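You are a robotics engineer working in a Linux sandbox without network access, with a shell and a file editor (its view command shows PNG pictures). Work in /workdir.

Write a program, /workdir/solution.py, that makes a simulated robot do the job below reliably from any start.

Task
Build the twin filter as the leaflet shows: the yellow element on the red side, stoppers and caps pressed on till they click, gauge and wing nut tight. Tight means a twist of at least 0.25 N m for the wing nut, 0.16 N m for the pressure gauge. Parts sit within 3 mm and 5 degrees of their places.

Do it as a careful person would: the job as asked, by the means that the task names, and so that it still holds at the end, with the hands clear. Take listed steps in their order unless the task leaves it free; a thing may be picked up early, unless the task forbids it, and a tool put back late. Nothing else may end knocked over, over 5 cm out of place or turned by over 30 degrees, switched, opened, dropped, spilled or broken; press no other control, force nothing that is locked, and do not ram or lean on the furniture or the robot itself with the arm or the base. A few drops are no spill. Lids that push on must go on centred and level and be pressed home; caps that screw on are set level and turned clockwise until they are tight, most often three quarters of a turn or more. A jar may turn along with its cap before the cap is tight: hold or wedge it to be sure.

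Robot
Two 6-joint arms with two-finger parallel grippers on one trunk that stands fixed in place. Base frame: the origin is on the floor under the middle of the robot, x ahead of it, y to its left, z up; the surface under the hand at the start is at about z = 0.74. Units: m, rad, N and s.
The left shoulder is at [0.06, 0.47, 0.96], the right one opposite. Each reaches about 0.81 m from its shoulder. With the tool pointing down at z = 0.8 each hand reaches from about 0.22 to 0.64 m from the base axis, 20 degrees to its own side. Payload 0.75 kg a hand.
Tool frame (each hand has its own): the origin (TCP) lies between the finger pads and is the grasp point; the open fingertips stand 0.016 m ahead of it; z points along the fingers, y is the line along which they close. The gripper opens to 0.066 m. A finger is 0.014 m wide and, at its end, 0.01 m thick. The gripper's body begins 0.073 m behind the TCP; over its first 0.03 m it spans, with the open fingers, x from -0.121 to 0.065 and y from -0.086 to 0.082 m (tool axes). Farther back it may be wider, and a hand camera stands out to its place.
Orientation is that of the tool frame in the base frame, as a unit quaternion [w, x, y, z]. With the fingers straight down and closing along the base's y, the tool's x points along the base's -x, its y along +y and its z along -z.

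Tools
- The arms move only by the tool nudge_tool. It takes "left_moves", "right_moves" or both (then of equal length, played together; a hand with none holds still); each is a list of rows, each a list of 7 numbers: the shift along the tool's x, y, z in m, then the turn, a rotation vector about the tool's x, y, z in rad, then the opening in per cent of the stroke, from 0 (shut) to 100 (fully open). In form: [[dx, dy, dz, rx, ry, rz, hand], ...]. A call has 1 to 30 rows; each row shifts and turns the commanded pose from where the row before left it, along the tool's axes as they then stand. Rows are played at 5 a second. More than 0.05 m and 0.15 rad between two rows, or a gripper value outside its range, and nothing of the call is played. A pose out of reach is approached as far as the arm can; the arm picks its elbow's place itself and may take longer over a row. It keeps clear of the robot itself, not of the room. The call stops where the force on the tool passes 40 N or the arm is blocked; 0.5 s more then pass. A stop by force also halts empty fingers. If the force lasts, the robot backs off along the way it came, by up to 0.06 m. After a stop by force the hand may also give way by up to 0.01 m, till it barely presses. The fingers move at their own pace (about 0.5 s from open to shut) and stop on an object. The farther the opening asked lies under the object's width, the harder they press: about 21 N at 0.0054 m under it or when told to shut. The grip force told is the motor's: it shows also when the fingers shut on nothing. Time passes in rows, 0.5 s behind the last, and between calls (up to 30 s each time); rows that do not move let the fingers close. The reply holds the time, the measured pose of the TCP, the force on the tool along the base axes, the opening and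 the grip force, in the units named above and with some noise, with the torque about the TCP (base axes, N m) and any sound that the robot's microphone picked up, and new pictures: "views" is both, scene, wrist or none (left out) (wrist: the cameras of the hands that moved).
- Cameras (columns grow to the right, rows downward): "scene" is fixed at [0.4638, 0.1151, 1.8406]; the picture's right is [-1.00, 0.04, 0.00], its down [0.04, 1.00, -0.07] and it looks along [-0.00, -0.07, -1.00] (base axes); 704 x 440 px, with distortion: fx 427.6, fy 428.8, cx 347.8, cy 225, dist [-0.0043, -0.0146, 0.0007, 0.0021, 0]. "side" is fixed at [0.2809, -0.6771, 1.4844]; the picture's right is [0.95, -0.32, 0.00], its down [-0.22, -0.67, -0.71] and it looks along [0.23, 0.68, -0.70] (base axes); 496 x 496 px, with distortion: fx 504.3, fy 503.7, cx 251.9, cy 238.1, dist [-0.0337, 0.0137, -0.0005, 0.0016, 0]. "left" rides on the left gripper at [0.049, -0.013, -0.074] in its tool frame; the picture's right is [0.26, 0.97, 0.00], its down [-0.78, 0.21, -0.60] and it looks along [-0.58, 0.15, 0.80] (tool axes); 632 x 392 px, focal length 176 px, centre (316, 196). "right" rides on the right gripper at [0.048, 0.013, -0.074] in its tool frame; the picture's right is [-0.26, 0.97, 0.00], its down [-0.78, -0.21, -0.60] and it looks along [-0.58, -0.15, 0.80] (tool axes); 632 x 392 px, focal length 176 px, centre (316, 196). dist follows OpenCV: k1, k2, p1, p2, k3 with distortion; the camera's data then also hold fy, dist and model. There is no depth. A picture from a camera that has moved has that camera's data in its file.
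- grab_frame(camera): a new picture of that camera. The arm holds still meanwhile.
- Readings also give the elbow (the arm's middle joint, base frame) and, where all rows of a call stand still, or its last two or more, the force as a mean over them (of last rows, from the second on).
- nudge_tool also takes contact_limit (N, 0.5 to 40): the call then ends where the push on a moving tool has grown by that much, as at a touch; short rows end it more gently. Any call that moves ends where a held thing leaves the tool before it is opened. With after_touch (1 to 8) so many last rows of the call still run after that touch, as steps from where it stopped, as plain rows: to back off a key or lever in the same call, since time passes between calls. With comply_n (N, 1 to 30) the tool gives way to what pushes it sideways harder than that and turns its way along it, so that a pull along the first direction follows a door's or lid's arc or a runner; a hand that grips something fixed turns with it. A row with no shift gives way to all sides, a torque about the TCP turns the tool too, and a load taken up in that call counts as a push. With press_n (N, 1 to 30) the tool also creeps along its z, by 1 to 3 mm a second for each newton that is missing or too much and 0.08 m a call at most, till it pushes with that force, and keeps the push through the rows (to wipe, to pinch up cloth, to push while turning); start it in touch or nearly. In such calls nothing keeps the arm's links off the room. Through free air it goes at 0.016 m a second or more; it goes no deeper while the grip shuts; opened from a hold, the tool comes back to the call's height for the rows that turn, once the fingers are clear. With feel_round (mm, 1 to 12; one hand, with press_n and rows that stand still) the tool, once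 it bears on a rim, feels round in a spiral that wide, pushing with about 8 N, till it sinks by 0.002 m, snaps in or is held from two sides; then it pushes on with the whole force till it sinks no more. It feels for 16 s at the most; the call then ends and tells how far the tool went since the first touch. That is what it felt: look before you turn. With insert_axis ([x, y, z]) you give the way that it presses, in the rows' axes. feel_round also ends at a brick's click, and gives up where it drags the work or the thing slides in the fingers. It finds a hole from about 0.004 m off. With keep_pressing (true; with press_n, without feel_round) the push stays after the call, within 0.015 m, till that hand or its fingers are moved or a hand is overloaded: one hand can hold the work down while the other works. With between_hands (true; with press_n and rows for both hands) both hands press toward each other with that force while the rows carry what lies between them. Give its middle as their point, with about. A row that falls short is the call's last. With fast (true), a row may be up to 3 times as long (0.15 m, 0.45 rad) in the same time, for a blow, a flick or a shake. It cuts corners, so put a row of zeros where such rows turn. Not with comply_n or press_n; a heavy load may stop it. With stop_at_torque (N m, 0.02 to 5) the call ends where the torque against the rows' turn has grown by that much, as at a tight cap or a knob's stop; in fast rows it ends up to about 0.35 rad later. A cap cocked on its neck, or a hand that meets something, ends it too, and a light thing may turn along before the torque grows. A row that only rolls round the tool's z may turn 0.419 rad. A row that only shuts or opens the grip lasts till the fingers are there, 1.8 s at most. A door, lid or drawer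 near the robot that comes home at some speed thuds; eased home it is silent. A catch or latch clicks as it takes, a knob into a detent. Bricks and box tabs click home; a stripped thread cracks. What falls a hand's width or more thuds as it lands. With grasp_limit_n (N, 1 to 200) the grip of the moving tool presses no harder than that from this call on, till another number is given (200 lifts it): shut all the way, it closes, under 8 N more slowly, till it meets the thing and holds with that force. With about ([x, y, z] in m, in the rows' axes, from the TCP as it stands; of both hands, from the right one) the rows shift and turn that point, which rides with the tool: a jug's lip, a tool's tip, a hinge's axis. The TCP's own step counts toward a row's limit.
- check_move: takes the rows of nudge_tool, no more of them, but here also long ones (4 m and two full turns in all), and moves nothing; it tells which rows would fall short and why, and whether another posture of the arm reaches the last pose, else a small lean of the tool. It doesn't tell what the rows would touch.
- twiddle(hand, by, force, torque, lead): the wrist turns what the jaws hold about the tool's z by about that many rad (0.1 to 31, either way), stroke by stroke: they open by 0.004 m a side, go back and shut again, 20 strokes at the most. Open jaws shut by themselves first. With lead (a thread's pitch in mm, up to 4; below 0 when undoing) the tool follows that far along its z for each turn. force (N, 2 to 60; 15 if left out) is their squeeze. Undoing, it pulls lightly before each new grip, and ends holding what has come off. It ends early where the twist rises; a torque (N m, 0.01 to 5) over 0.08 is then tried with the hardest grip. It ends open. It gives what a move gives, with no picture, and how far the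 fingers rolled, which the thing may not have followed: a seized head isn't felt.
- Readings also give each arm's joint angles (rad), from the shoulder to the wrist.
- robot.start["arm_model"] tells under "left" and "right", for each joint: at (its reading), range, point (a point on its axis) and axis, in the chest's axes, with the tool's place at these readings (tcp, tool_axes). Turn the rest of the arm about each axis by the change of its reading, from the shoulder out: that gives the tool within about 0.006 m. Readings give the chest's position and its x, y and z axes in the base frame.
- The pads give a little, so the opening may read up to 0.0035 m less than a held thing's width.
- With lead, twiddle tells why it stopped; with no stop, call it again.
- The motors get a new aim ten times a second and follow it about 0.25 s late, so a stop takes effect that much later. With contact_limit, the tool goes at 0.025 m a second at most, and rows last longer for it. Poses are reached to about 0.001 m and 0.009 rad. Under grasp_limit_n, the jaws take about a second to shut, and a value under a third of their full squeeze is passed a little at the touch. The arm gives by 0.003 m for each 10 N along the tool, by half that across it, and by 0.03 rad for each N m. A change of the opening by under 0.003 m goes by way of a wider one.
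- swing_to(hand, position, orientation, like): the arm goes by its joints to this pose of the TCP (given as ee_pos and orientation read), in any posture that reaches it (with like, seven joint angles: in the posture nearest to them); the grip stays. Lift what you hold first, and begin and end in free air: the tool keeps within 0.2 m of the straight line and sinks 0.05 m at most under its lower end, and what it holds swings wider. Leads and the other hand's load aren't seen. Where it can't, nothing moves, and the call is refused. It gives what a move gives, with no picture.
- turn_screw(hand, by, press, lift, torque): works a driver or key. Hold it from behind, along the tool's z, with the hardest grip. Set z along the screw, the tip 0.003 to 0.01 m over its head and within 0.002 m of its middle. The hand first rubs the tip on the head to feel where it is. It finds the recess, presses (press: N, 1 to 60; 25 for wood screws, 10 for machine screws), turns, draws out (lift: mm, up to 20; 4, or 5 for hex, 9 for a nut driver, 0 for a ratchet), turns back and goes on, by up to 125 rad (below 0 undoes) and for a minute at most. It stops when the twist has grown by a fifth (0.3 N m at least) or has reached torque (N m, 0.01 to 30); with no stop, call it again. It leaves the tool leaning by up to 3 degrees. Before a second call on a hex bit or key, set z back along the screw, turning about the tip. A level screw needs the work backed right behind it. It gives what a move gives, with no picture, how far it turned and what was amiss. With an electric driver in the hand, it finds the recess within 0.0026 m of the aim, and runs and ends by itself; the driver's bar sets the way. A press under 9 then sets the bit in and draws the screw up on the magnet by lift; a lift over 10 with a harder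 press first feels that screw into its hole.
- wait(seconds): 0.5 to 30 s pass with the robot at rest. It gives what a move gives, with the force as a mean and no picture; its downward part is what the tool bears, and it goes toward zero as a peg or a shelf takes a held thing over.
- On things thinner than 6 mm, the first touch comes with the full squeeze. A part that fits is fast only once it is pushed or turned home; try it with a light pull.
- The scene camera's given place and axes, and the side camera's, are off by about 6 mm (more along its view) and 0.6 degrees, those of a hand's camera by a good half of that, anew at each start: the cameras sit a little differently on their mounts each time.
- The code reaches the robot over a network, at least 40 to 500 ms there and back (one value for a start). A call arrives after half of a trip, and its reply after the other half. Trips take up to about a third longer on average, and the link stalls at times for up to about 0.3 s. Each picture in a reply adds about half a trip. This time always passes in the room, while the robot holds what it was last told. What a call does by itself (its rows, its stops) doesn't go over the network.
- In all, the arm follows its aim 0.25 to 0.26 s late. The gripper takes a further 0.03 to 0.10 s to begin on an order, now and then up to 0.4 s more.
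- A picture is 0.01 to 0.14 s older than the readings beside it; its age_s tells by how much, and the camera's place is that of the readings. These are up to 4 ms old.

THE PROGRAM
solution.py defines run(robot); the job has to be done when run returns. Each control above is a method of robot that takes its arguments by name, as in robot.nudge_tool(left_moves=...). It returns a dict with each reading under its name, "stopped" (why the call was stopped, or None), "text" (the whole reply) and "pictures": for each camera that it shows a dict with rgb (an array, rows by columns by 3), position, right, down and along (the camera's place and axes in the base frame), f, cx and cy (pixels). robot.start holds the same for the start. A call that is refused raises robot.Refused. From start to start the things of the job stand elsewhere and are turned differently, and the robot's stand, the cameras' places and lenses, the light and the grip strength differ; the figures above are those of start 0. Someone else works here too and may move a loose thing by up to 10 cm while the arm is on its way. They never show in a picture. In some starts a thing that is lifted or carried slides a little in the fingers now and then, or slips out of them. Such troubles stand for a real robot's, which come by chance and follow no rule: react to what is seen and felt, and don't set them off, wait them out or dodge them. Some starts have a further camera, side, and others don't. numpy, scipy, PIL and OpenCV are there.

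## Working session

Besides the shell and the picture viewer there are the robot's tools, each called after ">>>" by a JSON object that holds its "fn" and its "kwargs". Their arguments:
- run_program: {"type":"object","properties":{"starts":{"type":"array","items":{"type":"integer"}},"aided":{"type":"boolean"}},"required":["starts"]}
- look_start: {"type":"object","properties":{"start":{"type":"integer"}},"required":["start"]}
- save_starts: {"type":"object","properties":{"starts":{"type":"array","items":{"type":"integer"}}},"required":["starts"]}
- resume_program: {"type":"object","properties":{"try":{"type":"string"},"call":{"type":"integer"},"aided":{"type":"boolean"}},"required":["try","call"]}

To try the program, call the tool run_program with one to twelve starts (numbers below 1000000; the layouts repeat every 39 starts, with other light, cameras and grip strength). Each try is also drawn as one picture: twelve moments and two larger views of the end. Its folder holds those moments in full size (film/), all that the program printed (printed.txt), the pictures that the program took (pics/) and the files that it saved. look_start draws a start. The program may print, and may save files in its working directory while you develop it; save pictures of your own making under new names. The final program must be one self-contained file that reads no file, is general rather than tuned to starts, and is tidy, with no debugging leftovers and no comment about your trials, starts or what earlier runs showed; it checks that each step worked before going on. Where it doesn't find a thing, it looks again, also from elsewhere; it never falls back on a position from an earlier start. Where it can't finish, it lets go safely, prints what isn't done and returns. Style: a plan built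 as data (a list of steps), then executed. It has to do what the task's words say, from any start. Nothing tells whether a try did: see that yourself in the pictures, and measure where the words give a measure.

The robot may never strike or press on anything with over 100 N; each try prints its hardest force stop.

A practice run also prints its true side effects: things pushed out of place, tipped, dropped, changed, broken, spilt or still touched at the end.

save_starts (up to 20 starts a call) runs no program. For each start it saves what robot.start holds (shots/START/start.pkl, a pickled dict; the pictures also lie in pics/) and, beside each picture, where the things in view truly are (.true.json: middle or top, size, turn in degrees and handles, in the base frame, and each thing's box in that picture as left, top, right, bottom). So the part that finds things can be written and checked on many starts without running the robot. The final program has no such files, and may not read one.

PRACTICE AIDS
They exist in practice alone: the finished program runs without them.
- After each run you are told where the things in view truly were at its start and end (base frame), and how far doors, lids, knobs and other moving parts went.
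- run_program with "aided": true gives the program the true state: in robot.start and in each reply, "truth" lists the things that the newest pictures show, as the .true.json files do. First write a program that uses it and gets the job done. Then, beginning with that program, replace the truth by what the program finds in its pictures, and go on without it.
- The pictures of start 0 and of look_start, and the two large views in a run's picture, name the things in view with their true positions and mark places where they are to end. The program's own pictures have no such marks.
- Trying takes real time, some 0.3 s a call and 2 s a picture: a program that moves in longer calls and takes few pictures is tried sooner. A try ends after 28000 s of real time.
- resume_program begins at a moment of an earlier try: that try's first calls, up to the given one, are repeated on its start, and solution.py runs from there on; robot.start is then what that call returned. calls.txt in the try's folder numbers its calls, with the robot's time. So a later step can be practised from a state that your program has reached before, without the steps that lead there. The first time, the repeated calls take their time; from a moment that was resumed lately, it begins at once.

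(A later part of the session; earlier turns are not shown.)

```bash
cd /workdir; cat src/h_grasps.py src/i_cell.py
```

```text
from g_calibration import *  #dev


# ---------------------------------------------------------------- choosing grasps

PAD = np.array([3.7, 0.0, 10.6]) * MM
TIP_CORNERS = np.array([[-4.2, 0, 5.2], [4.8, 0, 5.2]]) * MM
LEANS = np.arange(-180, 180, 10) * DEG
AZIMUTHS = np.arange(0, 360, 15) * DEG
GAPE = 13 * MM


@lru_cache(None)
def grasp_table(kind):
    """Tool poses in the part's frame, by grip, lean and azimuth, and each grip's width and cost."""
    table = []
    for grip in kind.grips:
        azimuths = AZIMUTHS if kind.round else grip.azimuth + np.array([0, math.pi])
        axes = pointing(azimuths, LEANS[:, None])
        below = (-axes[..., 2, :] @ TIP_CORNERS.T).max(-1).clip(4.2 * MM)
        pads = turns(2, azimuths)[..., 0] * grip.along * MM + (grip.tips * MM + below)[..., None] * UP
        table.append(frames(pads - axes @ PAD, axes))
    return np.array(table)


@lru_cache(None)
def approach_table(kind):
    """The grasp table, with the hand tipped sideways for the grips that ask for it."""
    table = []
    for grip, tools in zip(kind.grips, grasp_table(kind)):
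        axes = tools[..., :3, :3]
        tipping = Rotation.from_rotvec(np.cross(UP, axes[..., 1]).reshape(-1, 3) * grip.cant).as_matrix()
        tipped = tipping.reshape(axes.shape) @ axes
        table.append(frames(tools[..., :3, 3] + (axes - tipped) @ PAD, tipped))
    return np.array(table)


def levelled(kind, pose):
    """The same resting part, right way up if it is reversible, its y level if it is round."""
    if kind.reversible and pose[2, 2] < 0:
        pose = upended(kind.shape, pose)
    if kind.round and tilt(pose) > 1 * DEG:
        pose = pose @ frame(axes=rot_z(heading(pose[2, :2])))
    return pose


def load_balls(kind, held):
    """A held part as balls in the tool frame."""
    points = kind.shape.points[::max(1, len(kind.shape.points) // 50)]
    return np.c_[apply(held, points), np.full(len(points), 3 * MM)]


def rate_stands(space, tools, opening, rises):
    """What it costs to have the tool at each pose and at these heights over it.

    Poses out of reach or in collision cost infinitely much; tight or awkward ones cost more.
    """
    arm, shape = space.arm, tools.shape[:-2]
    tools, costs = tools.reshape(-1, 4, 4), np.full(int(np.prod(shape)), np.inf)
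    poses = np.repeat(tools[None], len(rises) + 1, 0)
    poses[1:, :, 2, 3] += np.array(rises)[:, None]
    joints = arm.solve(poses)
    room = arm.room(joints).min(0)
    good = np.flatnonzero((room > 0) & (tools[:, 2, 2] < 0.05) & (np.abs(np.diff(joints, axis=0)).max((0, 2)) < 1))
    if len(good):
        good = good[space.clearance(joints[0, good], opening) > -0.2 * MM]
    if len(good):
        gaps = space.clearance(joints[1:, good].reshape(-1, 6), opening).reshape(len(rises), -1).min(0)
        end = joints[0, good]
        awkward = (0.6 * np.arccos(-tools[good, 2, 2]) + 0.25 * end[:, 3] ** 2 + 0.03 * end[:, 5] ** 2
                   + 1.5 * np.exp(-room[good] / 0.12) + 1.5 * np.exp(-(end[:, 4] - JOINT_LOW[4]) / 0.2))
        costs[good] = np.where(gaps > 1.2 * MM, awkward + 8 * np.exp(-gaps / (2.2 * MM)), np.inf)
    return costs.reshape(shape)


def gape(grip):
    return min(STROKE, grip.width * MM + GAPE)


def rate_picks(space, kind, pose):
    """The cost of each grasp of the table on a part that rests at this pose."""
    costs = []
    for grip, tools in zip(kind.grips, approach_table(kind)):
        top = (kind.height - grip.tips + 20) * MM
        costs.append(grip.cost + rate_stands(space, pose @ tools, gape(grip), (5 * MM, top / 2, top)))
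    return np.array(costs)


def rate_placings(space, kind, seat, hand_in_part, width, mouth, slack=2 * MM):
    """Tool poses that hold a part on its seat, by how it is turned about its own axis, and their costs."""
    spins = AZIMUTHS if kind.round or (kind is NUT and tilt(seat) < 0.3) else np.array([0, math.pi])
    tools = seat @ frames(np.zeros(3), turns(2, spins)) @ hand_in_part[..., None, :, :]
    top = mouth + 12 * MM
    raised = frames(tools[..., :3, 3] + UP * slack, tools[..., :3, :3])
    rises = np.linspace(5 * MM, top, math.ceil(top / 0.03) + 1)
    return tools, rate_stands(space, raised, min(STROKE, width + 8 * MM), rises)


def rate_fittings(space, step, base, hand_in_part, width, slack=2 * MM):
    """The placings of a step, their costs and how far the tool can turn from them, which counts for screwing."""
    tools, costs = rate_placings(space, step.kind, base @ step.seat, hand_in_part, width, step.mouths[0] * MM, slack)
    runs = stroke_runs(space.arm, tools, costs) if step.way == "screw" else np.full(costs.shape, math.pi)
    return tools, costs + 1.2 * (math.pi - runs), runs


def stroke_runs(arm, tools, costs):
    """For each spin, how far the tool can go on clockwise from there, half a turn at most."""
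    joints = arm.solve(tools)
    linked = np.isfinite(costs + np.roll(costs, 1, -1)) & (np.abs(joints - np.roll(joints, 1, -2)).max(-1) < 0.6)
    steps = np.array([np.roll(linked, step, -1) for step in range(len(AZIMUTHS) // 2)])
    return np.cumprod(steps, 0).sum(0) * AZIMUTHS[1]
from h_grasps import *  #dev


# ---------------------------------------------------------------- the work place

PARKED = np.array([0.6, -0.6, 1.9, 0, 1.75, 0])
CLUTTER = Shape(slabs=[(box(150, 900, -900, 900), 700, 935)], pitch=300)
LOOSE_THINGS = Shape(slabs=[(box(150, 900, -900, 900), 700, 865)], pitch=300)


def upright(pose):
    return frame((*pose[:2, 3], TABLE), rot_z(heading(pose[:3, 0])))


def turned_cov(pose, cov):
    """A twist covariance given along the pose's axes, along the base axes."""
    axes = np.kron(np.eye(2), pose[:3, :3])
    return axes @ cov @ axes.T


class Cell:
    """What the robot knows of its work place, and the moves and looks that keep it up to date."""

    def __init__(self, robot):
        self.robot = robot
        self.arms = [Arm(robot, side) for side in SIDES]
        self.rng = np.random.default_rng(0)
        self.base = self.calibration = self.scene = None
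        self.fixtures, self.parts, self.table = [], [], np.zeros(SPOTS.shape[:2], bool)

    def other(self, arm):
        return self.arms[1 - self.arms.index(arm)]

    def bodies(self, skip=()):
        parts = [part for part in self.parts if part not in skip and all(part is not arm.part for arm in self.arms)]
        return [(BASE, self.base)] + self.fixtures + [(part.kind.shape, part.pose) for part in parts]

    def space(self, arm, skip=(), extra=(), alone=False):
        """The arm's free space without some parts or with extra bodies; alone, with the other arm parked."""
        other = self.other(arm)
        joints = self.parked(other) if alone else other.joints
        return Space(arm, other.linkage.links(joints[None]), self.bodies(skip) + list(extra))

    def move_base(self, pose):
        self.base = upright(pose)
        for part in self.parts:
            if part.step:
                part.pose = self.base @ part.on_base

    def see_base(self, arm, picture):
        """Fits the base in a picture of this hand and takes that as its place; gives the fit's pose."""
        doubt, views = self.calibration.doubt(arm), self.views([picture], BASE, self.base)
        for slack, tries in ((spread((2, 2, 0.3), (0.1, 0.1, 0.8)), 600), (spread((10, 10, 0.5), (0.2, 0.2, 6)), 5000)):
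            fit = locate(views, BASE, self.base, doubt + slack, tries=tries)
            self.robot.say('  base %.2f %d' % (fit.score, fit.count), tw(offset(self.base, fit.pose)))  #dev
            if fit.score > 0.42:
                self.move_base(fit.pose)
                return fit.pose
        raise Lost("the base is not where it was")

    def go(self, arm, joints):
        load = load_balls(arm.part.kind, arm.held) if arm.part else None
        arm.follow(self.space(arm).route(joints, max(arm.opening, arm.jaws), load))

    def parked(self, arm):
        return PARKED * (-arm.signs[0], 1, 1, 1, 1, 1)

    def park(self, arm):
        if np.abs(arm.joints - self.parked(arm)).max() > 0.1:
            self.go(arm, self.parked(arm))

    def look(self, arm):
        """A picture from the hand's camera, placed by the calibration."""
        arm.stay(views="wrist")
        picture = Picture(arm.reply["pictures"][arm.side])
        picture.pose = arm.pose @ arm.mount
        picture.screens = [(finger_shape(round(arm.opening * 500)), arm.pose)]
        return picture

    def look_down(self):
        """A picture from the scene camera, placed by the survey once that is done."""
        picture = Picture(self.robot.grab_frame(camera="scene")["pictures"]["scene"])
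        picture.pose = picture.pose if self.scene is None else self.scene
        return picture

    def views(self, pictures, shape, pose):
        """The pictures, screened by what is known to be in the way of this body."""
        held = [(arm.part.kind.shape, arm.pose @ arm.held) for arm in self.arms if arm.part]
        return [picture.among(self.bodies() + held, shape, pose) for picture in pictures]

    def calibrate(self, arm, count=8):
        """Shows the base to the hand's camera in the postures that teach the most."""
        calibration, rng, base = self.calibration, np.random.default_rng(0), self.base
        origins = np.c_[base[:2, 3] + rng.uniform(-0.3, 0.3, (1500, 2)), rng.uniform(0.97, 1.06, 1500)]
        azimuths, rolls = rng.uniform(-math.pi, math.pi, (2, 1500))
        stands = arm.solve(frames(origins, pointing(azimuths, rng.uniform(0, 55 * DEG, 1500)) @ turns(2, rolls)))
        stands = stands[(arm.room(stands) > 0.1) & (np.abs(stands[:, 3]) < 1.3)]
        stands = stands[self.space(arm).clearance(stands, STROKE) > 0.02]
        marks = apply(base, np.array([(x, y, 25) for x in (-100, 0, 100) for y in (-50, 50)]) * MM)
        stands = [joints for joints in stands if self.sees(arm, joints, marks).sum() >= len(marks) - 1]
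        taken = 0
        for attempt in range(min(2 * count, len(stands))):
            merits = [calibration.gain(arm, joints) - 0.6 * np.abs(joints - arm.joints).max() for joints in stands]
            self.go(arm, stands.pop(int(np.argmax(merits))))
            picture = self.look(arm)
            cov = 1.5 * calibration.doubt(arm) + spread(2, 0.4)
            fit = locate([picture], BASE, calibration.base, cov, tries=4000 if taken < 3 else 800)
            fit = refine([picture], BASE, fit.pose, fit.pose, spread(20, 5), (0.9, 0.6))
            self.robot.say(arm.side, 'cal score %.2f %d' % (fit.score, fit.count), tw(offset(calibration.base, fit.pose)))  #dev
            if fit.score > 0.42:
                calibration.add(arm, fit)
                taken += 1
            if taken == count:
                return
        raise Trouble(f"the {arm.side} hand's camera does not see the base well enough")

    @staticmethod
    def sees(arm, joints, points):
        """Which of the points the hand's camera would see past its open fingers."""
        local = apply(inverse(arm.linkage.forward(joints)), points)
        seen = apply(inverse(arm.mount), local)
        inside = (np.abs(seen[:, :2]) < (1.5, 0.95) * seen[:, 2:]).all(1) & (seen[:, 2] > 0.05)
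        return inside & ~finger_shape(33).hides(local, arm.mount[:3, 3])

    def overview(self, count=3):
        """Pictures of the whole table from both hands, each time from other places."""
        rng, pictures = self.rng, []
        spots = np.mgrid[0.2:0.76:0.05, -0.65:0.66:0.05, TABLE:TABLE + 1].reshape(3, -1).T
        spots = spots[BASE.distance(apply(inverse(self.base), spots)) > 0.01]
        known = np.full(len(spots), 0.1)
        for arm in self.arms:
            origins = rng.uniform((0.25, -0.1, 0.9), (0.62, 0.6, 1.02), (1200, 3)) * (1, -arm.signs[0], 1)
            azimuths, rolls = rng.uniform(-math.pi, math.pi, (2, 1200))
            stands = arm.solve(frames(origins, pointing(azimuths, rng.uniform(0, 55 * DEG, 1200)) @ turns(2, rolls)))
            stands = stands[(arm.room(stands) > 0.1) & (np.abs(stands[:, 3]) < 1.3)]
            space = self.space(arm, extra=[(LOOSE_THINGS, np.eye(4))])
            stands = stands[space.clearance(stands, STROKE) > 0.025]
            cameras = arm.linkage.forward(stands) @ arm.mount
            rays = spots - cameras[:, None, :3, 3]
            depths = (rays * cameras[:, None, :3, 2]).sum(2).clip(0.05)
            details = (0.25 / depths) ** 2 * (rays[..., 2] / np.linalg.norm(rays, axis=2)) ** 2
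            details = details.clip(0, 1.5) * [self.sees(arm, joints, spots) for joints in stands]
            for _ in range(count):
                merits = np.log(known + details).mean(1) - 0.015 * np.abs(stands - arm.joints).max(1)
                best = int(np.argmax(merits))
                known, details[best] = known + details[best], 0
                arm.jaws = STROKE
                arm.follow(space.route(stands[best], STROKE))
                pictures.append(self.look(arm))
            arm.follow(space.route(self.parked(arm), STROKE))
        return pictures

    def loose(self):
        return [part for part in self.parts if part.step is None]

    def missing(self):
        return [kind for kind in KINDS if self.lacks(kind)]

    def lacks(self, kind):
        return sum(part.kind.name == kind.name for part in self.parts) < kind.count

    def gone(self, pictures, part):
        """Whether the pictures show the part's place well, and the part is not there."""
        shape = part.kind.shape
        fit = refine(self.views(pictures, shape, part.pose), shape, part.pose, part.pose, spread(2.5, (1, 1, 1.5)))
        self.robot.gone(part, fit)  #dev
        return fit.score < 0.33 and fit.count > 0.3 * len(shape.points)

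    def check(self, picture, parts):
        """Raises Lost where the picture shows that one of these parts has left its place."""
        for part in parts:
            if not part.doubted and self.gone([picture], part):
                part.doubted = True
                raise Lost(f"the {part.kind.name} seems to have moved")

    def search(self, pictures, least, on_base=False):
        """Adds the missing parts that the pictures show with at least that merit, beside or on the base."""
        if not self.missing():
            return
        base, low = (BASE, self.base), SPOTS + UP * 4 * MM
        covers = [body for body in self.bodies() if body[0] not in BOARDS + (BASE,) * on_base]
        allowed = gap_to([base], low) < 0.02 if on_base else gap_to([base, self.fixtures[0]], low) > 5 * MM
        found, table = find_parts(pictures, self.missing(), [base] + self.fixtures[1:], covers, allowed)
        self.table |= table
        for merit, part in found:
            take = merit > least and self.lacks(part.kind) and not any(overlap(part, known) for known in self.parts)
            self.robot.found(merit, part, take, least)  #dev
            if take:
                self.parts.append(part)

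    def sort_out(self, pictures):
        """Keeps the parts that the pictures still show in their places and looks for the others."""
        gone = [part for part in self.parts if self.gone(pictures, part)]
        self.parts = [part for part in self.parts if part not in gone]
        self.search(pictures, 0.9)
        self.search(pictures, 0.7)
        for part in gone:
            if part.step and self.lacks(part.kind):
                self.parts.append(part)
        self.search(pictures, 0.8, on_base=True)
        self.search(pictures, 0.58)

    def take_stock(self):
        """Finds the base and all parts anew; both arms start and end parked."""
        picture = self.look_down()
        fit = locate(self.views([picture], BASE, self.base), BASE, self.base, spread((5, 5, 1), (0.1, 0.1, 3)))
        self.robot.say('  scene base %.2f' % fit.score, tw(offset(self.base, fit.pose)))  #dev
        if fit.score < 0.42:
            x, y = self.base[:2, 3]
            fit = max(fit, scan(picture, BASE, (x - 0.13, x + 0.13, y - 0.13, y + 0.13)), key=Fit.merit)
        self.move_base(fit.pose)
        self.robot.tag('overview')  #dev
        pictures = self.overview()
        self.robot.tag('scene2')  #dev
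        self.sort_out(pictures + [self.look_down()])
        self.robot.stock()  #dev

    def survey(self):
        """Finds the base and the fixtures from above and calibrates both arms on the base."""
        for arm in self.arms:
            arm.follow(Space.between(arm.joints, self.parked(arm), 0.04))
        picture = self.look_down()
        seen = scan(picture, BASE, (0.24, 0.66, -0.36, 0.36)).pose
        facing = (-120 * DEG, -60 * DEG)
        fixtures = [(shape, scan(picture, shape, area, facing, 4).pose) for shape, area in (
            (LEAFLET, (0.54, 0.88, -0.3, 0.3)), (BOARDS[0], (0.24, 0.56, 0.08, 0.48)), (BOARDS[1], (0.24, 0.56, -0.48, -0.08)))]
        self.base = upright(seen)
        self.fixtures = [(LEAFLET, upright(fixtures[0][1])), (CLUTTER, np.eye(4))]
        self.calibration = Calibration(self.arms, self.base)
        for arm in self.arms:
            self.calibrate(arm)
            self.park(arm)
        self.base = self.calibration.base
        self.scene = self.base @ inverse(seen) @ picture.pose
        self.fixtures = [(shape, upright(self.base @ inverse(seen) @ pose)) for shape, pose in fixtures]
```

```bash
cd /workdir; cat src/j_handling.py
```

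```text
from i_cell import *  #dev


# ---------------------------------------------------------------- handling one part

SNUG, SLIPPED = spread((1.2, 0.6, 1.2), (0.7, 0.8, 0.7)), spread((4, 0.6, 4), (1.2, 10, 1.2))
IDLE_TWIST = 0.28


def push(tool, held, force):
    """The wrench at the TCP that presses a held part down."""
    return np.r_[-UP * force, np.cross(tool[:3, :3] @ held[:3, 3], -UP * force)]


class Hand:
    """Picks parts up with one arm, puts them down and fits them, watching with the hand's camera."""

    def __init__(self, cell, arm):
        self.cell, self.arm = cell, arm
        self.say = cell.robot.say  #dev

    def reach(self, pose):
        self.cell.go(self.arm, self.arm.solve(pose))

    # ---- picking up

    def choose_grasp(self, part, wanted, stay):
        """The cheapest grasp, given what each grip and lean will cost later; with stay, one near the hand."""
        part.pose = levelled(part.kind, part.pose)
        tools = part.pose @ approach_table(part.kind)
        costs = rate_picks(self.cell.space(self.arm), part.kind, part.pose) + wanted[..., None]
        costs += 2 * stay * np.linalg.norm(tools[..., :3, :3] - self.arm.pose[:3, :3], axis=(-1, -2))
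        if not np.isfinite(costs.min()):
            raise Trouble(f"the {part.kind.name} offers no grasp")
        best = np.unravel_index(costs.argmin(), costs.shape)
        self.say('  grasp', best[0], 'lean %.0f az %d cost %.1f' % (LEANS[best[1]] / DEG, best[2], costs[best]))  #dev
        return part.kind.grips[best[0]], tools[best], inverse(grasp_table(part.kind)[best])

    def sight(self, part):
        """Fits a loose part in a new picture and checks those near it; gives how far that moved it."""
        cell, shape, before = self.cell, part.kind.shape, part.middle
        picture = cell.look(self.arm)
        views, close = cell.views([picture], shape, part.pose), part.cov + spread((1.2, 1.2, 0.3), (0.2, 0.2, 0.1))
        wide = close + spread((4, 4, 2), (5, 5, 0.1 if part.kind.round and math.sin(tilt(part.pose)) < 0.3 else 5))
        fit, jumped = track(views, shape, part.pose, close, wide)
        self.say('  sight %.2f %d sur %.0f' % (fit.score, fit.count, fit.surprise), jumped, tw(offset(part.pose, fit.pose)))  #dev
        if fit.score < 0.35 or fit.surprise > 35:
            cell.parts.remove(part)
            raise Lost(f"the {part.kind.name} is not where it was")
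        part.pose, part.cov = fit.pose, fit.cov + spread(0.4, 0.15)
        if shape in (CAP_SHAPE, STOPPER_SHAPE):
            other = locate(views, shape, upended(shape, fit.pose), spread(1, 2), 2, 500)
            self.say('  upended %.2f %d merits %.1f %.1f' % (other.score, other.count, fit.merit(), other.merit()))  #dev
            if other.merit() > 1.15 * fit.merit() + 0.3:
                part.pose = other.pose
                raise Trouble(f"the {part.kind.name} lies the other way up")
        cell.check(picture, [near for near in cell.loose() if near is not part and norm(near.middle - before) < 0.2])
        return norm(part.middle - before)

    def approach(self, part, wanted):
        """Brings the open hand just over the part, till two looks agree on where that is."""
        arm = self.arm
        for look in range(5):
            grip, tool, held = self.choose_grasp(part, wanted, stay=look > 0)
            arm.jaws = gape(grip)
            over = part.top - apply(tool, PAD)[2] + 6 * MM
            stands = [shifted(tool, UP * (over + rise * MM)) for rise in ((7,) if look else (40, 28, 16))]
            joints = arm.solve(np.array(stands))
            usable = (arm.room(joints) > 0) & (self.cell.space(arm).clearance(joints, arm.jaws) > 3 * MM)
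            self.reach(stands[usable.argmax() if usable.any() else -1])
            if self.sight(part) < 3 * MM and look:
                grip, tool, held = self.choose_grasp(part, wanted, stay=True)
                arm.jaws = gape(grip)
                self.reach(shifted(tool, UP * (over + 3 * MM)))
                arm.settle(shifted(tool, UP * (over + 3 * MM)), 1.5 * MM, PAD, 3)
                return grip, tool, held, over
        raise Lost(f"the {part.kind.name} does not keep still")

    def sink_to(self, tool):
        """Goes down to a pose close by, making up for the joints' friction."""
        for sink in (-2, 0, 1.5, 3):
            self.arm.glide(shifted(tool, -UP * sink * MM), free=False)
            short = self.arm.pose[2, 3] - tool[2, 3]
            if sink >= 0 and short < 0.8 * MM:
                break
        self.say('  at grasp', sink, tw(offset(tool, self.arm.pose)))  #dev
        if short > 4 * MM:
            raise Lost(f"the {self.arm.side} fingers met something")

    def take_hold(self, part, grip, tool, held):
        """Goes to the grasp from close by and shuts the jaws on the part."""
        arm = self.arm
        self.sink_to(tool)
        miss = inverse(arm.pose) @ tool
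        arm.grip(0, grasp_limit_n=200)
        arm.stay(2)
        self.say('  gripped %.1f force %.1f' % (arm.opening * 1e3, arm.reply[arm.side + '_grasp_force']))  #dev
        if not -5 < arm.opening / MM - grip.width < 2:
            arm.grip(gape(grip))
            raise Lost(f"the jaws did not close on the {part.kind.name}")
        in_plane = offset(frame(PAD), miss @ frame(PAD)) * (1, 0, 1, 0, 1, 0)
        arm.part, arm.held = part, nudged(frame(PAD), in_plane) @ frame(-PAD) @ held
        arm.grasp = arm.held

    def pick(self, part, wanted):
        grip, tool, held, over = self.approach(part, wanted)
        self.take_hold(part, grip, tool, held)
        self.arm.lift(over + 15 * MM)
        self.see_held(self.cell.look(self.arm))

    def see_held(self, picture):
        """Fits the held part in the picture, as it may have slid in the fingers."""
        arm, about_pad = self.arm, lever(self.arm.grasp[:3, 3] - PAD)
        close, wide = (turned_cov(arm.pose, about_pad @ cov @ about_pad.T) for cov in (SNUG, SLIPPED))
        fit, slid = track([picture], arm.part.kind.shape, arm.pose @ arm.grasp, close, wide)
        self.say('  held %.2f %d' % (fit.score, fit.count), slid and 'SLID', tw(offset(arm.grasp, inverse(arm.pose) @ fit.pose)), 'op %.1f' % (arm.opening * 1e3))  #dev
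        if fit.score < 0.33 or not self.holds():
            raise Lost(f"the {arm.part.kind.name} does not sit in the fingers as it should")
        arm.held = inverse(arm.pose) @ fit.pose
        if slid:
            arm.grasp = arm.held

    def holds(self):
        return self.arm.part is not None and self.arm.opening > 3 * MM

    def topple(self, part):
        """Pushes a yoke that stands on its edge over, to the side where there is more room."""
        cell, arm = self.cell, self.arm
        grip, tool, _, _ = self.approach(part, np.zeros((len(part.kind.grips), len(LEANS))))
        cell.parts.remove(part)
        ends = [shifted(tool, way * 0.042 * tool[:3, 1]) for way in (-1, 1)]
        lying = [apply(shifted(part.pose, way * 0.02 * tool[:3, 1]), YOKE.shape.points + UP * 3 * MM) for way in (-1, 1)]
        rooms = (cell.space(arm).clearance(arm.solve(np.array(ends)), STROKE).clip(None, 5 * MM)
                 + [gap_to(cell.bodies(), points).clip(None, 5 * MM).mean() / 2 for points in lying])
        self.sink_to(tool)
        arm.glide(ends[rooms.argmax()], pitch=5 * MM, free=False)
        arm.lift(0.05)

    # ---- setting down

    def goal(self, seat, height):
        """The tool pose that holds the part at that height over the seat."""
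        now = self.arm.pose @ self.arm.held
        axes = rot(turn_between(now[:3, 2], seat[:3, 2])) @ now[:3, :3]
        if self.arm.part.kind is YOKE:
            axes = max((seat[:3, :3], seat[:3, :3] @ rot_z(math.pi)), key=lambda way: way[:, 0] @ now[:3, 0])
        return frame(seat[:3, 3] + UP * height, axes) @ inverse(self.arm.held)

    def height(self, seat):
        return (self.arm.pose @ self.arm.held)[2, 3] - seat[2, 3]

    def lower(self, seat, start, end):
        """Lowers the part in small steps till it is held up; gives the height it got to."""
        for aim in np.r_[np.arange(start, end + MM, -3 * MM), end]:
            self.arm.glide(self.goal(seat, aim), free=False)
            self.log(seat, 'to %.0f' % (aim * 1e3))  #dev
            if self.height(seat) > aim + 5.5 * MM:
                break
        return self.height(seat)

    def let_go(self):
        """Eases off and opens the jaws; the part stays where it was held."""
        arm = self.arm
        arm.follow([arm.joints], free=False)
        arm.part.pose, arm.part.cov = arm.pose @ arm.held, spread(2, 1)
        arm.part = None
        arm.grip(arm.opening + 11 * MM)

    def withdraw(self, part):
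        self.arm.lift(part.top - apply(self.arm.pose, PAD)[2] + 0.02)

    def placings(self, place):
        """The tool poses that would set the held part down at this place, and their costs."""
        arm = self.arm
        return rate_placings(self.cell.space(arm), arm.part.kind, place, inverse(arm.held), arm.opening, 0.01)

    def put_down(self, place, watch=True):
        """Sets the held part on the table at this place."""
        part, (tools, costs) = self.arm.part, self.placings(place)
        if not np.isfinite(costs.min()):
            raise Trouble(f"the {part.kind.name} cannot be set down there as it is held")
        self.reach(shifted(tools[costs.argmin()], UP * 0.02))
        if watch:
            self.see_held(self.cell.look(self.arm))
        self.arm.glide(self.goal(place, 10 * MM))
        self.lower(place, 5 * MM, -4 * MM)
        self.let_go()
        part.pose, part.cov = shifted(place, (part.pose - place)[:3, 3] * (1, 1, 0)), spread((3, 3, 0.5), (0.5, 0.5, 2))
        self.withdraw(part)

    # ---- fitting on the base

    def see_seat(self, step):
        """Looks at the held part and at what it goes on; gives the seat's pose."""
        cell, picture = self.cell, self.cell.look(self.arm)
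        self.see_held(picture)
        base = cell.see_base(self.arm, picture)
        seat = base @ step.seat
        for below in cell.parts:
            if below.kind is step.onto and below.step and below.step.place[0] == step.place[0]:
                pose, shape = base @ below.on_base, below.kind.shape
                fit = locate(cell.views([picture], shape, pose), shape, pose, spread((1, 1, 0.7), (0.8, 0.8, 0.1)), tries=400)
                self.say('  onto %.2f %d' % (fit.score, fit.count), tw(offset(seat, fit.pose @ inverse(pose) @ seat)))  #dev
                if fit.score > 0.35:
                    seat = fit.pose @ inverse(pose) @ seat
        return seat

    def bring(self, step):
        """Carries the held part to just over its seat; gives how far the tool can turn there."""
        arm, space = self.arm, self.cell.space(self.arm)
        for slack in (2 * MM, 5 * MM):
            tools, costs, runs = rate_fittings(space, step, self.cell.base, inverse(arm.held), arm.opening, slack)
            if np.isfinite(costs.min()):
                self.reach(shifted(tools[costs.argmin()], UP * (step.mouths[0] + 12) * MM))
                return runs[costs.argmin()]
        raise Trouble(f"the {step.kind.name} cannot be fitted as it is held")

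    def line_up(self, step, height, aside):
        """Centres the part at that height over its seat, shifted aside; gives that shifted seat."""
        for look in range(7):
            seat = shifted(self.see_seat(step), aside)
            miss = offset(self.arm.pose @ self.arm.held, self.goal(seat, height) @ self.arm.held)
            self.log(seat, 'hover')  #dev
            sideways = norm(miss[:2]) + 0.5 * step.kind.shape.reach * abs(miss[5])
            if (look and sideways < (0.5 + 0.1 * look) * MM and abs(miss[2]) < 3 * MM) or look == 6:
                return seat
            self.arm.glide(self.goal(seat, height + 2 * MM * (sideways > 2 * MM)))

    def insert(self, step):
        """Brings the part down to where it rests by itself; where it catches, lifts it and tries again."""
        for index, mouth in enumerate(step.mouths):
            last = index == len(step.mouths) - 1
            floor = step.rest if last else max(step.mouths[index + 1] + 6, mouth - 20)
            for attempt in range(7):
                aside = rot_z(2.4 * attempt)[:, 0] * 0.45 * MM * math.sqrt(max(0, attempt - 1))
                seat = self.line_up(step, (mouth + 4) * MM, aside)
                height = self.lower(seat, mouth * MM, (floor - 4 * last) * MM) / MM
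                if height < min(floor + 4, (floor + mouth) / 2):
                    break
                self.say('  STUCK')  #dev
                self.arm.glide(self.goal(seat, (mouth + 5) * MM), free=False)
            else:
                raise Trouble(f"the {step.kind.name} does not go on")
        return seat

    def clicked(self):
        """Whether the last sound of a catch was that of its taking hold."""
        sounds = [sound for sound in self.arm.heard if any(word in sound for word in ("snap", "click", "pop"))]
        return bool(sounds) and "pop" not in sounds[-1]

    def press(self, seat):
        """Presses harder and harder till the part clicks."""
        arm, tool = self.arm, self.goal(seat, self.height(seat))
        for force in range(6, 25, 3):
            arm.follow([arm.solve(tool)], wrench=push(tool, arm.held, force))
            self.log(seat, 'F %d' % force)  #dev
            if self.clicked():
                return
        raise Trouble(f"the {arm.part.kind.name} does not click")

    def leave_on(self, step, seat, height=0.0):
        """Lets go of the part as one that is on the base."""
        part = self.arm.part
        yaw = heading((inverse(seat) @ self.arm.pose @ self.arm.held)[:3, 0])
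        part.step, part.on_base = step, step.seat @ frame(UP * height, rot_z(yaw))
        self.let_go()
        self.cell.move_base(self.cell.base)

    def inspect(self, part):
        """Looks whether a part that was let go sits in its place; if not, it counts as loose again."""
        cell, shape, picture = self.cell, part.kind.shape, self.cell.look(self.arm)
        pose, yaw = cell.see_base(self.arm, picture) @ part.on_base, 0.1 if part.kind.round else 3
        fit, off = track(cell.views([picture], shape, pose), shape, pose, spread(1, (1, 1, yaw)), spread((3, 3, 6), (9, 9, yaw)))
        miss = inverse(pose) @ fit.pose
        self.say('  inspect %.2f %d' % (fit.score, fit.count), off, tw(offset(pose, fit.pose)))  #dev
        if fit.score < 0.3 or norm(apply(miss, shape.middle) - shape.middle) > 4.5 * MM or tilt(miss) > 7 * DEG:
            part.step, part.done, part.pose, part.cov = None, False, fit.pose, fit.cov + spread(1, 1)
            raise Lost(f"the {part.kind.name} does not sit in its place")

    # ---- screwing

    def stroke(self, step, seat, run):
        """Turns the held part clockwise by up to run; gives the angle turned and whether it stopped hard."""
        arm, tool = self.arm, self.goal(seat, self.height(seat))
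        angle, hard = 0.0, 0
        while hard < 2 and angle < run + 5 * DEG * (hard - 0.5):
            angles = angle + np.array([0.5, 1]) * (3 if hard else 10) * DEG
            path = arm.solve(seat @ frames(np.zeros(3), turns(2, -angles)) @ inverse(seat) @ tool)
            if arm.room(path).min() < -0.03 or np.abs(path - arm.joints).max() > 0.7:
                break
            arm.follow(path, wrench=push(tool, arm.held, 4))
            angle, hard = angles[-1], hard + 1 if arm.twist > step.twist + IDLE_TWIST else 0
            self.log(seat, 'turn %d tq %.2f' % (round(angle / DEG), arm.twist))  #dev
        return angle, hard == 2

    def regrasps(self, part):
        """The grasps on a screwed part that allow a stroke: (cost, grip, tool in the part's frame, run)."""
        arm, space, found = self.arm, self.cell.space(self.arm, [part], alone=True), []
        for grip, table in zip(part.kind.grips, grasp_table(part.kind)):
            tools = frames(np.zeros(3), turns(2, AZIMUTHS)) @ table[:, :1]
            costs = grip.cost + rate_stands(space, part.pose @ tools, gape(grip), (2 * MM,))
            runs = stroke_runs(arm, part.pose @ tools, costs)
            costs = np.where(runs > 0, costs - 1.9 * runs + 0.7 * np.abs(tools[..., 2, 2] - arm.pose[2, 2]), np.inf)
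            costs[:, (np.abs(np.sin(AZIMUTHS)) > 0.1) & (not part.kind.round)] = np.inf
            best = np.unravel_index(costs.argmin(), costs.shape)
            found.append((costs[best], grip, tools[best], runs[best]))
        return found

    def regrasp(self, part, grip, tool):
        """Takes hold of a screwed part anew; gives its seat."""
        cell, arm, shape = self.cell, self.arm, part.kind.shape
        arm.jaws = gape(grip) if part.kind.round else STROKE
        arm.stay(2)
        self.reach(shifted(part.pose @ tool, UP * 2 * MM))
        picture = cell.look(arm)
        base = cell.see_base(arm, picture)
        pose, doubt = base @ part.on_base, spread((0.5, 0.5, 1.5), (0.3, 0.3, 0.1 if part.kind.round else 8))
        fit = locate(cell.views([picture], shape, pose), shape, pose, doubt, tries=600)
        self.say('  part %.2f' % fit.score, tw(offset(pose, fit.pose)), 'h %.1f' % ((inverse(base @ part.step.seat) @ fit.pose)[2, 3] * 1e3))  #dev
        if fit.score < 0.3:
            cell.parts.remove(part)
            raise Lost(f"the {part.kind.name} has left its thread")
        pose = nudged(pose, offset(pose, fit.pose) * (0, 0, 1, 0, 0, 1))
        self.take_hold(part, grip, pose @ tool, inverse(tool))
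        return base @ part.step.seat
```

```bash
cd /workdir; cat src/k_planning.py src/l_job.py; cat dev/rig3.py
```

```text
from j_handling import *  #dev


# ---------------------------------------------------------------- choosing the next move

DETOUR, DEAD_END = 5.0, 40.0


@dataclass
class Move:
    """Take a part with one arm, by the grasps wanted; then fit it or, given a place, set it down there."""
    cost: float
    arm: Arm = None
    part: Part = None
    wanted: np.ndarray = None
    place: np.ndarray = None


def cheapest(moves):
    return min([Move(np.inf), *moves], key=lambda move: move.cost)


class Planner:
    """Finds the next move towards a step: fit the part, or first shift it or what is in its way."""

    def __init__(self, cell):
        self.cell = cell

    def picks(self, arm, kind, pose, skip=()):
        """What each grip and lean costs on a part that rests at this pose; one that another lies on has none."""
        space = self.cell.space(arm, skip, [(kind.shape, pose)], alone=True)
        others = [(part.kind.shape, part.pose) for part in self.cell.loose() if part not in skip]
        pinned = gap_to(others, apply(pose, kind.shape.points) + UP * 6 * MM).min() < -3 * MM
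        return rate_picks(space, kind, levelled(kind, pose)).min(-1) + (np.inf if pinned else 0.0)

    def fittings(self, arm, step, skip):
        """What each grip and lean costs when the part is fitted."""
        space = self.cell.space(arm, skip, alone=True)
        return np.array([rate_fittings(space, step, self.cell.base, tools[:, 0], grip.width * MM)[1].min(-1)
                         for grip, tools in zip(step.kind.grips, grasp_table(step.kind))])

    def free_places(self, part, slant, arms, shunned=None):
        """Poses at which the part could rest on the table, each with a cost for lack of room.

        Roomy ones that are near to all these arms tend to come first.
        """
        cell, shape, bodies = self.cell, part.kind.shape, self.cell.bodies([part])
        inland = cv2.distanceTransform(np.pad(cell.table.astype(np.uint8), 1), cv2.DIST_L2, 5)[1:-1, 1:-1] * VOXEL
        room = np.minimum(inland, gap_to(bodies, SPOTS + UP * 4 * MM))
        far = np.max([np.linalg.norm(SPOTS - arm.linkage.shoulder, axis=2) for arm in arms], 0)
        ranks = (far - 0.6).clip(0) / 0.04 + 3 * np.exp(-room / 0.05) + cell.rng.uniform(0, 1.5, room.shape)
        usable = (room > 0.02) & (np.abs(SPOTS[..., :2] - (0.42, 0)) < (0.22, 0.56)).all(2)
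        if shunned is not None:
            usable &= np.linalg.norm(SPOTS[..., :2] - shunned[:2], axis=2) > 0.17
        spots = SPOTS[usable][np.argsort(ranks[usable])]
        while len(spots):
            spot, spots = spots[0], spots[np.linalg.norm(spots - spots[0], axis=1) > 0.012]
            place = shifted(resting(part.kind, slant * DEG, cell.rng.uniform(0, 2 * math.pi)), spot)
            points = apply(place, shape.points[::5])
            row, column = np.round((points - SPOTS[0, 0])[:, :2] / VOXEL).astype(int).clip(0, np.subtract(room.shape, 1)).T
            gap = min(gap_to(bodies, points).min(), inland[row, column].min() - 5 * MM)
            if gap > 7 * MM:
                yield place, 3 * math.exp(-gap / 0.04) + 4 * math.exp(-gap / 0.008)

    def relay(self, step, part, tries, shunned=None):
        """Setting the part down, as upright as can be, at a place from where it is easier to fit."""
        arms, kind = self.cell.arms, part.kind
        picks = [self.picks(arm, kind, part.pose, [part]) for arm in arms]
        if not np.isfinite(picks).any():
            return Move(np.inf)
        fittings, best = [self.fittings(arm, step, [part]) for arm in arms], Move(np.inf)
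        nearer = arms[np.min(picks, (1, 2)).argmin()]
        for slant in [rest for rest in kind.rests if rest == 0 or rest * DEG < tilt(levelled(kind, part.pose)) - 0.5]:
            pairs = zip(*(self.free_places(part, slant, near, shunned) for near in (arms, [nearer])))
            for index, (place, crowding) in enumerate(chain.from_iterable(pairs)):
                if index == tries or (index >= 16 and best.cost < DEAD_END):
                    break
                there = [self.picks(arm, kind, place, [part]) for arm in arms]
                later = crowding + min(np.add(there, fittings).min(), DEAD_END)
                best = cheapest([best] + [Move((pick + wanted).min() + later, arm, part, wanted, place)
                                          for arm, pick, wanted in zip(arms, picks, there)])
            if np.isfinite(best.cost):
                break
        return best

    def aside(self, part, point):
        """Shifting a part away from the point."""
        return self.relay(next(step for step in reversed(PLAN) if step.kind is part.kind), part, 30, point)

    def make_room(self, point, own, is_clear):
        """Shifting one of the fewest parts near the point, own aside, without which is_clear holds."""
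        near = [part for part in self.cell.loose() if part is not own and part.kind in KINDS]
        near.sort(key=lambda part: norm(part.middle - point))
        for size in (1, 2, 3):
            for group in filter(is_clear, combinations(near[:9 - size], size)):
                for move in (self.aside(part, point) for part in group):
                    if np.isfinite(move.cost):
                        return move
        return Move(np.inf)

    def next_move(self, step):
        arms = self.cell.arms
        parts = [part for part in self.cell.loose() if part.kind.name == step.kind.name]
        if not parts:
            return self.uncovering(step.kind)
        if parts[0].kind is EDGEWISE_YOKE:
            best = cheapest(Move(self.picks(arm, EDGEWISE_YOKE, parts[0].pose, parts).min(), arm, parts[0]) for arm in arms)
            return best if np.isfinite(best.cost) else self.freeing(parts[0])
        moves = [Move(0.0, arm, part, self.fittings(arm, step, [part])) for part in parts for arm in arms]
        if not any(np.isfinite(move.wanted).any() for move in moves):
            return self.make_room((self.cell.base @ step.seat)[:3, 3], None,
                                  lambda skip: any(np.isfinite(self.fittings(arm, step, skip)).any() for arm in arms))
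        for move in moves:
            move.cost = (self.picks(move.arm, step.kind, move.part.pose, [move.part]) + move.wanted).min()
        best = cheapest(moves)
        if best.cost > min(move.wanted.min() for move in moves) + DETOUR + 3:
            detour = cheapest(self.relay(step, part, 20 if np.isfinite(best.cost) else 80) for part in parts)
            best = detour if detour.cost + DETOUR < best.cost else best
        for part in parts:
            if not np.isfinite(best.cost):
                best = self.freeing(part)
        return best

    def freeing(self, part):
        """Shifting what keeps both hands from a part."""
        return self.make_room(part.middle, part, lambda skip: any(
            np.isfinite(self.picks(arm, part.kind, part.pose, (part, *skip))).any() for arm in self.cell.arms))

    def uncovering(self, kind):
        """Shifting the yoke where it lies aslant, as a part that is not in sight may be under it."""
        for part in self.cell.loose():
            if part.kind is YOKE and tilt(levelled(YOKE, part.pose)) > 3 * DEG:
                return self.aside(part, part.middle)
        raise Lost(f"no {kind.name} is in sight")
from k_planning import *  #dev


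# ---------------------------------------------------------------- the job

MOST_MOVES, MOST_TURNS = 12, 9


class Job:
    """Works through the plan; after any trouble it clears the hands, looks again and plans anew."""

    def __init__(self, robot):
        self.cell = Cell(robot)
        self.hands = {arm: Hand(self.cell, arm) for arm in self.cell.arms}
        self.planner = Planner(self.cell)

    def part_of(self, step):
        return next((part for part in self.cell.parts if part.step is step), None)

    def left_to_do(self):
        return [step for step in PLAN if not (self.part_of(step) and self.part_of(step).done)]

    def screw(self, part, hand=None):
        """Turns a part that sits on its thread, stroke by stroke with either hand, till it is tight."""
        cell, turned, stops, height = self.cell, 0.0, 0, math.inf
        while not (stops and (height < 2 * MM or stops == 2)):
            if turned > MOST_TURNS * 2 * math.pi:
                part.step = None if height > 2 * MM else part.step
                raise Lost(f"the {part.kind.name} does not get tight")
            options = [(cost + 3 * (each is not hand), each, *grasp)
                       for each in self.hands.values() for cost, *grasp in each.regrasps(part)]
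            cost, chosen, grip, tool, run = min(options, key=lambda option: option[0])
            cell.robot.say('  next', chosen.arm.side, grip.width, 'run %.0f lean %.0f turned %.0f' % (run / DEG, 180 - tilt(tool) / DEG, turned / DEG))  #dev
            if not np.isfinite(cost):
                raise Trouble(f"no hand can turn the {part.kind.name}")
            if hand and hand is not chosen:
                hand.withdraw(part)
                cell.park(hand.arm)
            hand = chosen
            seat = hand.regrasp(part, grip, tool)
            height = hand.height(seat)
            angle, hard = hand.stroke(part.step, seat, run)
            hand.leave_on(part.step, seat, height)
            turned, stops = turned + max(angle, 30 * DEG), stops + 1 if hard else 0
        part.done = True
        hand.withdraw(part)

    def fit(self, hand, step):
        """Puts the held part on the base in the way that the step asks for."""
        part, run = hand.arm.part, hand.bring(step)
        hand.arm.heard.clear()
        seat = hand.insert(step)
        if step.way == "screw":
            part.step, part.on_base = step, shifted(step.seat, UP * step.rest * MM)
            hand.stroke(step, seat, run)
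            hand.leave_on(step, seat, step.rest * MM)
            return self.screw(part, hand)
        if step.way == "press":
            hand.press(seat)
        part.done = True
        hand.leave_on(step, seat)
        hand.withdraw(part)
        if step.way == "lay":
            hand.inspect(part)

    def work_on(self, step):
        """Makes one move towards the step."""
        if self.part_of(step):
            return self.screw(self.part_of(step))
        move = self.planner.next_move(step)
        self.cell.robot.move(step, move)  #dev
        if not np.isfinite(move.cost):
            raise Lost(f"no hand can get at the {step.kind.name}")
        hand = self.hands[move.arm]
        if move.part.kind is EDGEWISE_YOKE:
            hand.topple(move.part)
            raise Lost("the yoke had to be pushed over")
        hand.pick(move.part, move.wanted)
        if move.place is None:
            self.fit(hand, step)
        else:
            hand.put_down(move.place)

    def empty(self, hand):
        """Frees the hand of its part: on its seat, on the open table, or as one that has been lost."""
        arm, part = hand.arm, hand.arm.part
        arm.stay(2)
        if part.step:
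            hand.let_go()
        elif not hand.holds():
            hand.let_go()
            step = self.left_to_do()[0]
            seat = self.cell.base @ shifted(step.seat, UP * step.rest * MM)
            if norm((part.pose - seat)[:2, 3]) < 0.015:
                part.pose = frame(seat[:3, 3], rot_z(heading(part.pose[:3, 0])))
            else:
                self.cell.parts.remove(part)
        else:
            arm.lift(0.04)
            for slant in part.kind.rests:
                places = [entry for entry, _ in zip(self.planner.free_places(part, slant, [arm]), range(40))]
                costs = [hand.placings(place)[1].min() + crowding for place, crowding in places]
                if np.isfinite(costs).any():
                    return hand.put_down(places[np.argmin(costs)][0], watch=False)
            raise Trouble(f"there is no place for the {part.kind.name}")

    def stand_back(self):
        """Empties both hands and parks the arms, with some tries."""
        for hand in self.hands.values():
            for attempt in range(4):
                try:
                    if hand.arm.part:
                        self.empty(hand)
                    if attempt or self.cell.space(hand.arm).clearance(hand.arm.joints[None], hand.arm.opening) < 0.01:
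                        hand.arm.lift(0.04)
                    self.cell.park(hand.arm)
                    break
                except Trouble as trouble:
                    print(f"Standing back: {trouble}.")
                    self.cell.robot.say('TROUBLE back', trouble)  #dev

    def run(self):
        cell, moves, lost = self.cell, dict.fromkeys(PLAN, 0), True
        cell.survey()
        cell.robot.surveyed()  #dev
        while self.left_to_do() and moves[self.left_to_do()[0]] < MOST_MOVES:
            try:
                if not lost:
                    cell.check(cell.look_down(), cell.parts)
                else:
                    cell.take_stock()
                lost, step = False, self.left_to_do()[0]
                moves[step] += 1
                self.work_on(step)
                cell.robot.done(step)  #dev
            except Trouble as trouble:
                print(f"Trying again: {trouble}.")
                cell.robot.say('TROUBLE', trouble)  #dev
                moves[self.left_to_do()[0]] += lost
                lost = lost or isinstance(trouble, Lost)
            self.stand_back()


def run(robot):
    job = Job(robot)
    job.cell.robot.job(job)  #dev
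    try:
        job.run()
    except Trouble as trouble:
        print(f"Giving up: {trouble}.")
        job.stand_back()
    for step in job.left_to_do():
        print(f"Not done: {step.name}.")
    if not job.left_to_do():
        print("The twin filter is built.")
"""development rig for the whole job: logging proxy, truth comparison, resume"""
import sys; sys.path[:0]=['/workdir/dev','/workdir/src']
import os
os.environ.setdefault('OPENBLAS_NUM_THREADS','1')
import builtins,pickle,time,traceback
import numpy as np
builtins.tw=lambda x:np.r_[x[:3]*1e3,x[3:]*180/np.pi].round(1)
import l_job
from l_job import *
np.set_printoptions(precision=1,suppress=True,linewidth=200)
ALL=KINDS+(EDGEWISE_YOKE,)
K={k.name:k for k in KINDS}
def truth_pose(t): return frame([t['centre'][0],t['centre'][1],t['foot_top_z'][0]],rot_z(t['yaw']*DEG))
def unpack(p): return {**p,'rgb':cv2.imdecode(p['png'],1)[:,:,::-1].copy()}
def entries(run):
    with open(f'/workdir/runs/{run}/log.pkl','rb') as f:
        while True:
            try: yield pickle.load(f)
            except (EOFError,pickle.UnpicklingError): return
def snapshot(cell):
    ix=lambda p:next((i for i,q in enumerate(cell.parts) if q is p),None)
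    return dict(base=cell.base,parts=[(ALL.index(p.kind),p.pose,p.cov,p.step and PLAN.index(p.step),p.on_base,p.done,p.doubted) for p in cell.parts],
      **{a.side:dict(read=a.read,off=a.offsets,mount=a.mount,root=a.linkage.root,cmd=a.command,sense=a.sense,op=a.opening,jaws=a.jaws,held=a.held,grasp=a.grasp,part=a.part and ix(a.part),play=(a.play.terms.copy(),a.play.cov.astype(np.float32))) for a in cell.arms})
def statics(cell):
    c=cell.calibration
    return dict(fix=[((LEAFLET,*BOARDS).index(s),T) for s,T in cell.fixtures],scene=cell.scene,table=cell.table,cal=(c.first,c.values,c.cov,[(cell.arms.index(v[0]),*v[1:]) for v in c.views]))
def restore(cell,run,n):
    """the cell as it was when call n of that run had returned; gives that entry"""
    for e in entries(run):
        if e['n']==n: break
    x=e['ctx'];S=pickle.load(open(f'/workdir/runs/{run}/state.pkl','rb'))
    cell.fixtures=[((LEAFLET,*BOARDS)[i],T) for i,T in S['fix']];cell.base=x['base'];cell.scene=S['scene'];cell.table=S['table']
    c=cell.calibration=Calibration(cell.arms,S['cal'][0]);c.values,c.cov=S['cal'][1:3];c.views=[(cell.arms[v[0]],*v[1:]) for v in S['cal'][3]]
    cell.parts=[Part(ALL[k],P,cov,None if s is None else PLAN[s],*r) for k,P,cov,s,*r in x['parts']]
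    for a in cell.arms:
        d=x[a.side];a.offsets,a.mount,a.linkage,a.command,a.sense,a.jaws,a.held,a.grasp=d['off'],d['mount'],Linkage(d['root']),d['cmd'],d['sense'],d['jaws'],d['held'],d['grasp']
        a.part=None if d['part'] is None else cell.parts[d['part']];a.play.terms,a.play.cov=d['play'][0],d['play'][1].astype(float)
        a.read,a.opening=d['read'],d['op']
        if a.side+'_opening' in e['reply']: a.take(e['reply'])
    return e
class Quiet:
    """stands in for the robot offline"""
    def __init__(s,start): s.start=start
    def __getattr__(s,k): return print if k=='say' else (lambda *a,**k:None)
def offline(run,n):
    job=Job(Quiet(next(entries(run))['reply']));e=restore(job.cell,run,n);return job,e
def picture_of(cell,e):
    (c,p),=e['reply']['pictures'].items();pic=Picture(unpack(p))
    if c in SIDES:
        a=cell.arms[SIDES.index(c)];a.take(e['reply']);pic.pose=a.pose@a.mount;pic.screens=[(finger_shape(round(a.opening*500)),a.pose)]
    else: pic.pose=cell.scene
    return pic
class Proxy:
    def __init__(s,robot,first=0):
        s._r=robot;s.start=robot.start;s.Refused=robot.Refused;s.n=first;s.f=open('log.pkl','wb');s.t=open('log.txt','w');s.cell=None;s.label='';s.now=robot.start.get('t',0)
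        s.truth=[];s.tb=None;s._truth(robot.start);s._dump('start',{},robot.start);s.cpu=time.process_time()
    def _truth(s,r):
        if r.get('truth'):
            s.truth=r['truth'];s.tb=next((t for t in s.truth if t['name']=='filter base'),s.tb)
    def _dump(s,name,k,r):
        r=dict(r)
        if 'pictures' in r: r['pictures']={c:{**{a:b for a,b in p.items() if a!='rgb'},'png':cv2.imencode('.png',np.ascontiguousarray(p['rgb'][:,:,::-1]))[1]} for c,p in r['pictures'].items()}
        pickle.dump(dict(n=s.n,call=name,args=k,reply=r,tag=s.label,ctx=snapshot(s.cell) if s.cell else {}),s.f);s.f.flush()
    troubles=0;most=14
    def say(s,*a):
        print(f'[{s.n} {s.now:.0f}s]',*a,file=s.t,flush=True)
        s.troubles+=str(a[0]).startswith('TROUBLE')
        if s.troubles==s.most: s.troubles+=1;raise RuntimeError('too many troubles')
    def job(s,job): s.cell=job.cell
    def tag(s,name): s.label=name
    def near_truth(s,part):
        """the true part of that name nearest to this one: miss in mm (cell frame), tilt"""
        if not s.truth: return ''
        shift=s.cell.base[:3,3]-truth_pose(s.tb)[:3,3];c=apply(part.pose,UP*part.kind.height*MM/2)
        d=[((np.array(t['centre'])+shift-c)*1e3,t) for t in s.truth if t['name']==part.kind.name]
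        if not d: return 'true: not in view'
        m,t=min(d,key=lambda x:norm(x[0]));return f"true-est {m.round(0)} tilt {t['tilt']:.0f}"+(' WRONG' if norm(m)>10 else '')
    def found(s,merit,part,take,least):
        if take or merit>0.6 and least<.6: s.say('  found' if take else '  skip',part.kind.name,'%.2f'%merit,(part.middle*1e3).round(),'tilt %.0f'%(tilt(part.pose)/DEG),s.near_truth(part))
    def gone(s,part,fit):
        if fit.score<.4 and fit.count>.3*len(part.kind.shape.points): s.say('  weak',part.kind.name,'%.2f %d/%d'%(fit.score,fit.count,len(part.kind.shape.points)),part.step and 'fitted',s.near_truth(part))
    def stock(s):
        s.label='';s.say('STOCK missing',[k.name for k in s.cell.missing()]);s.surveyed()
    def surveyed(s): pickle.dump(statics(s.cell),open('state.pkl','wb'))
    def move(s,step,m): s.say('MOVE',step.name,'|',m.arm and m.arm.side,m.part and m.part.kind.name,'cost %.1f'%m.cost,'' if m.place is None else ('to',(m.place[:2,3]*1e3).round()),'cpu %.0f'%(time.process_time()-s.cpu))
    def on_base(s,kind,place):
        if not s.truth: return ''
        B=truth_pose(s.tb);c=[(apply(inverse(B),t['centre'])*1e3-np.array(place)-(0,0,kind.height/2),t) for t in s.truth if t['name']==kind.name]
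        if not c: return 'not in view'
        d,t=min(c,key=lambda x:norm(x[0]));return f"true {d.round(1)} tilt {t['tilt']:.0f}"
    def done(s,step): s.say('DONE',step.name,s.on_base(step.kind,step.place),s.tb and (s.tb['centre'][:2],s.tb['yaw']))
    def __getattr__(s,name):
        fn=getattr(s._r,name)
        def call(**k):
            r=fn(**k);s.n+=1;s.now=r.get('t',s.now);s._truth(r);s._dump(name,k,r)
            ex=[l for l in r['text'].split('\n') if not l.startswith(('left_','right_','chest','t:','stops so far','truth')) and 'joints allow' not in l and name!='grab_frame']
            if ex: s.say('TEXT',[e[:200] for e in ex])
            return r
        return call
def hand_log(hand,seat,what):
    a=hand.arm;now=a.pose@a.held;r=hand.cell.robot;extra=''
    if what=='hover':
        st=[st for st in PLAN if st.kind is a.part.kind];st=min(st,key=lambda st:norm((hand.cell.base@st.seat-seat)[:3,3]));extra=r.on_base(st.kind,st.place)
    hand.say('   ',what,((inverse(seat)@now)[:3,3]*1e3).round(1),'tilt %.1f'%(norm(turn_between(now[:3,2],seat[:3,2]))/DEG),'F',np.round(a.reply[a.side+'_contact_force']),'op %.1f'%(a.opening*1e3),extra)
Hand.log=hand_log
def main(robot,resume=None):
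    P=Proxy(robot,resume[1] if resume else 0)
    if resume:
        def survey(cell): restore(cell,*resume)
        Cell.survey=survey
    try: l_job.run(P)
    except BaseException:
        P.say('CRASH',traceback.format_exc());raise
    P.say('END cpu %.0f'%(time.process_time()-P.cpu))
```

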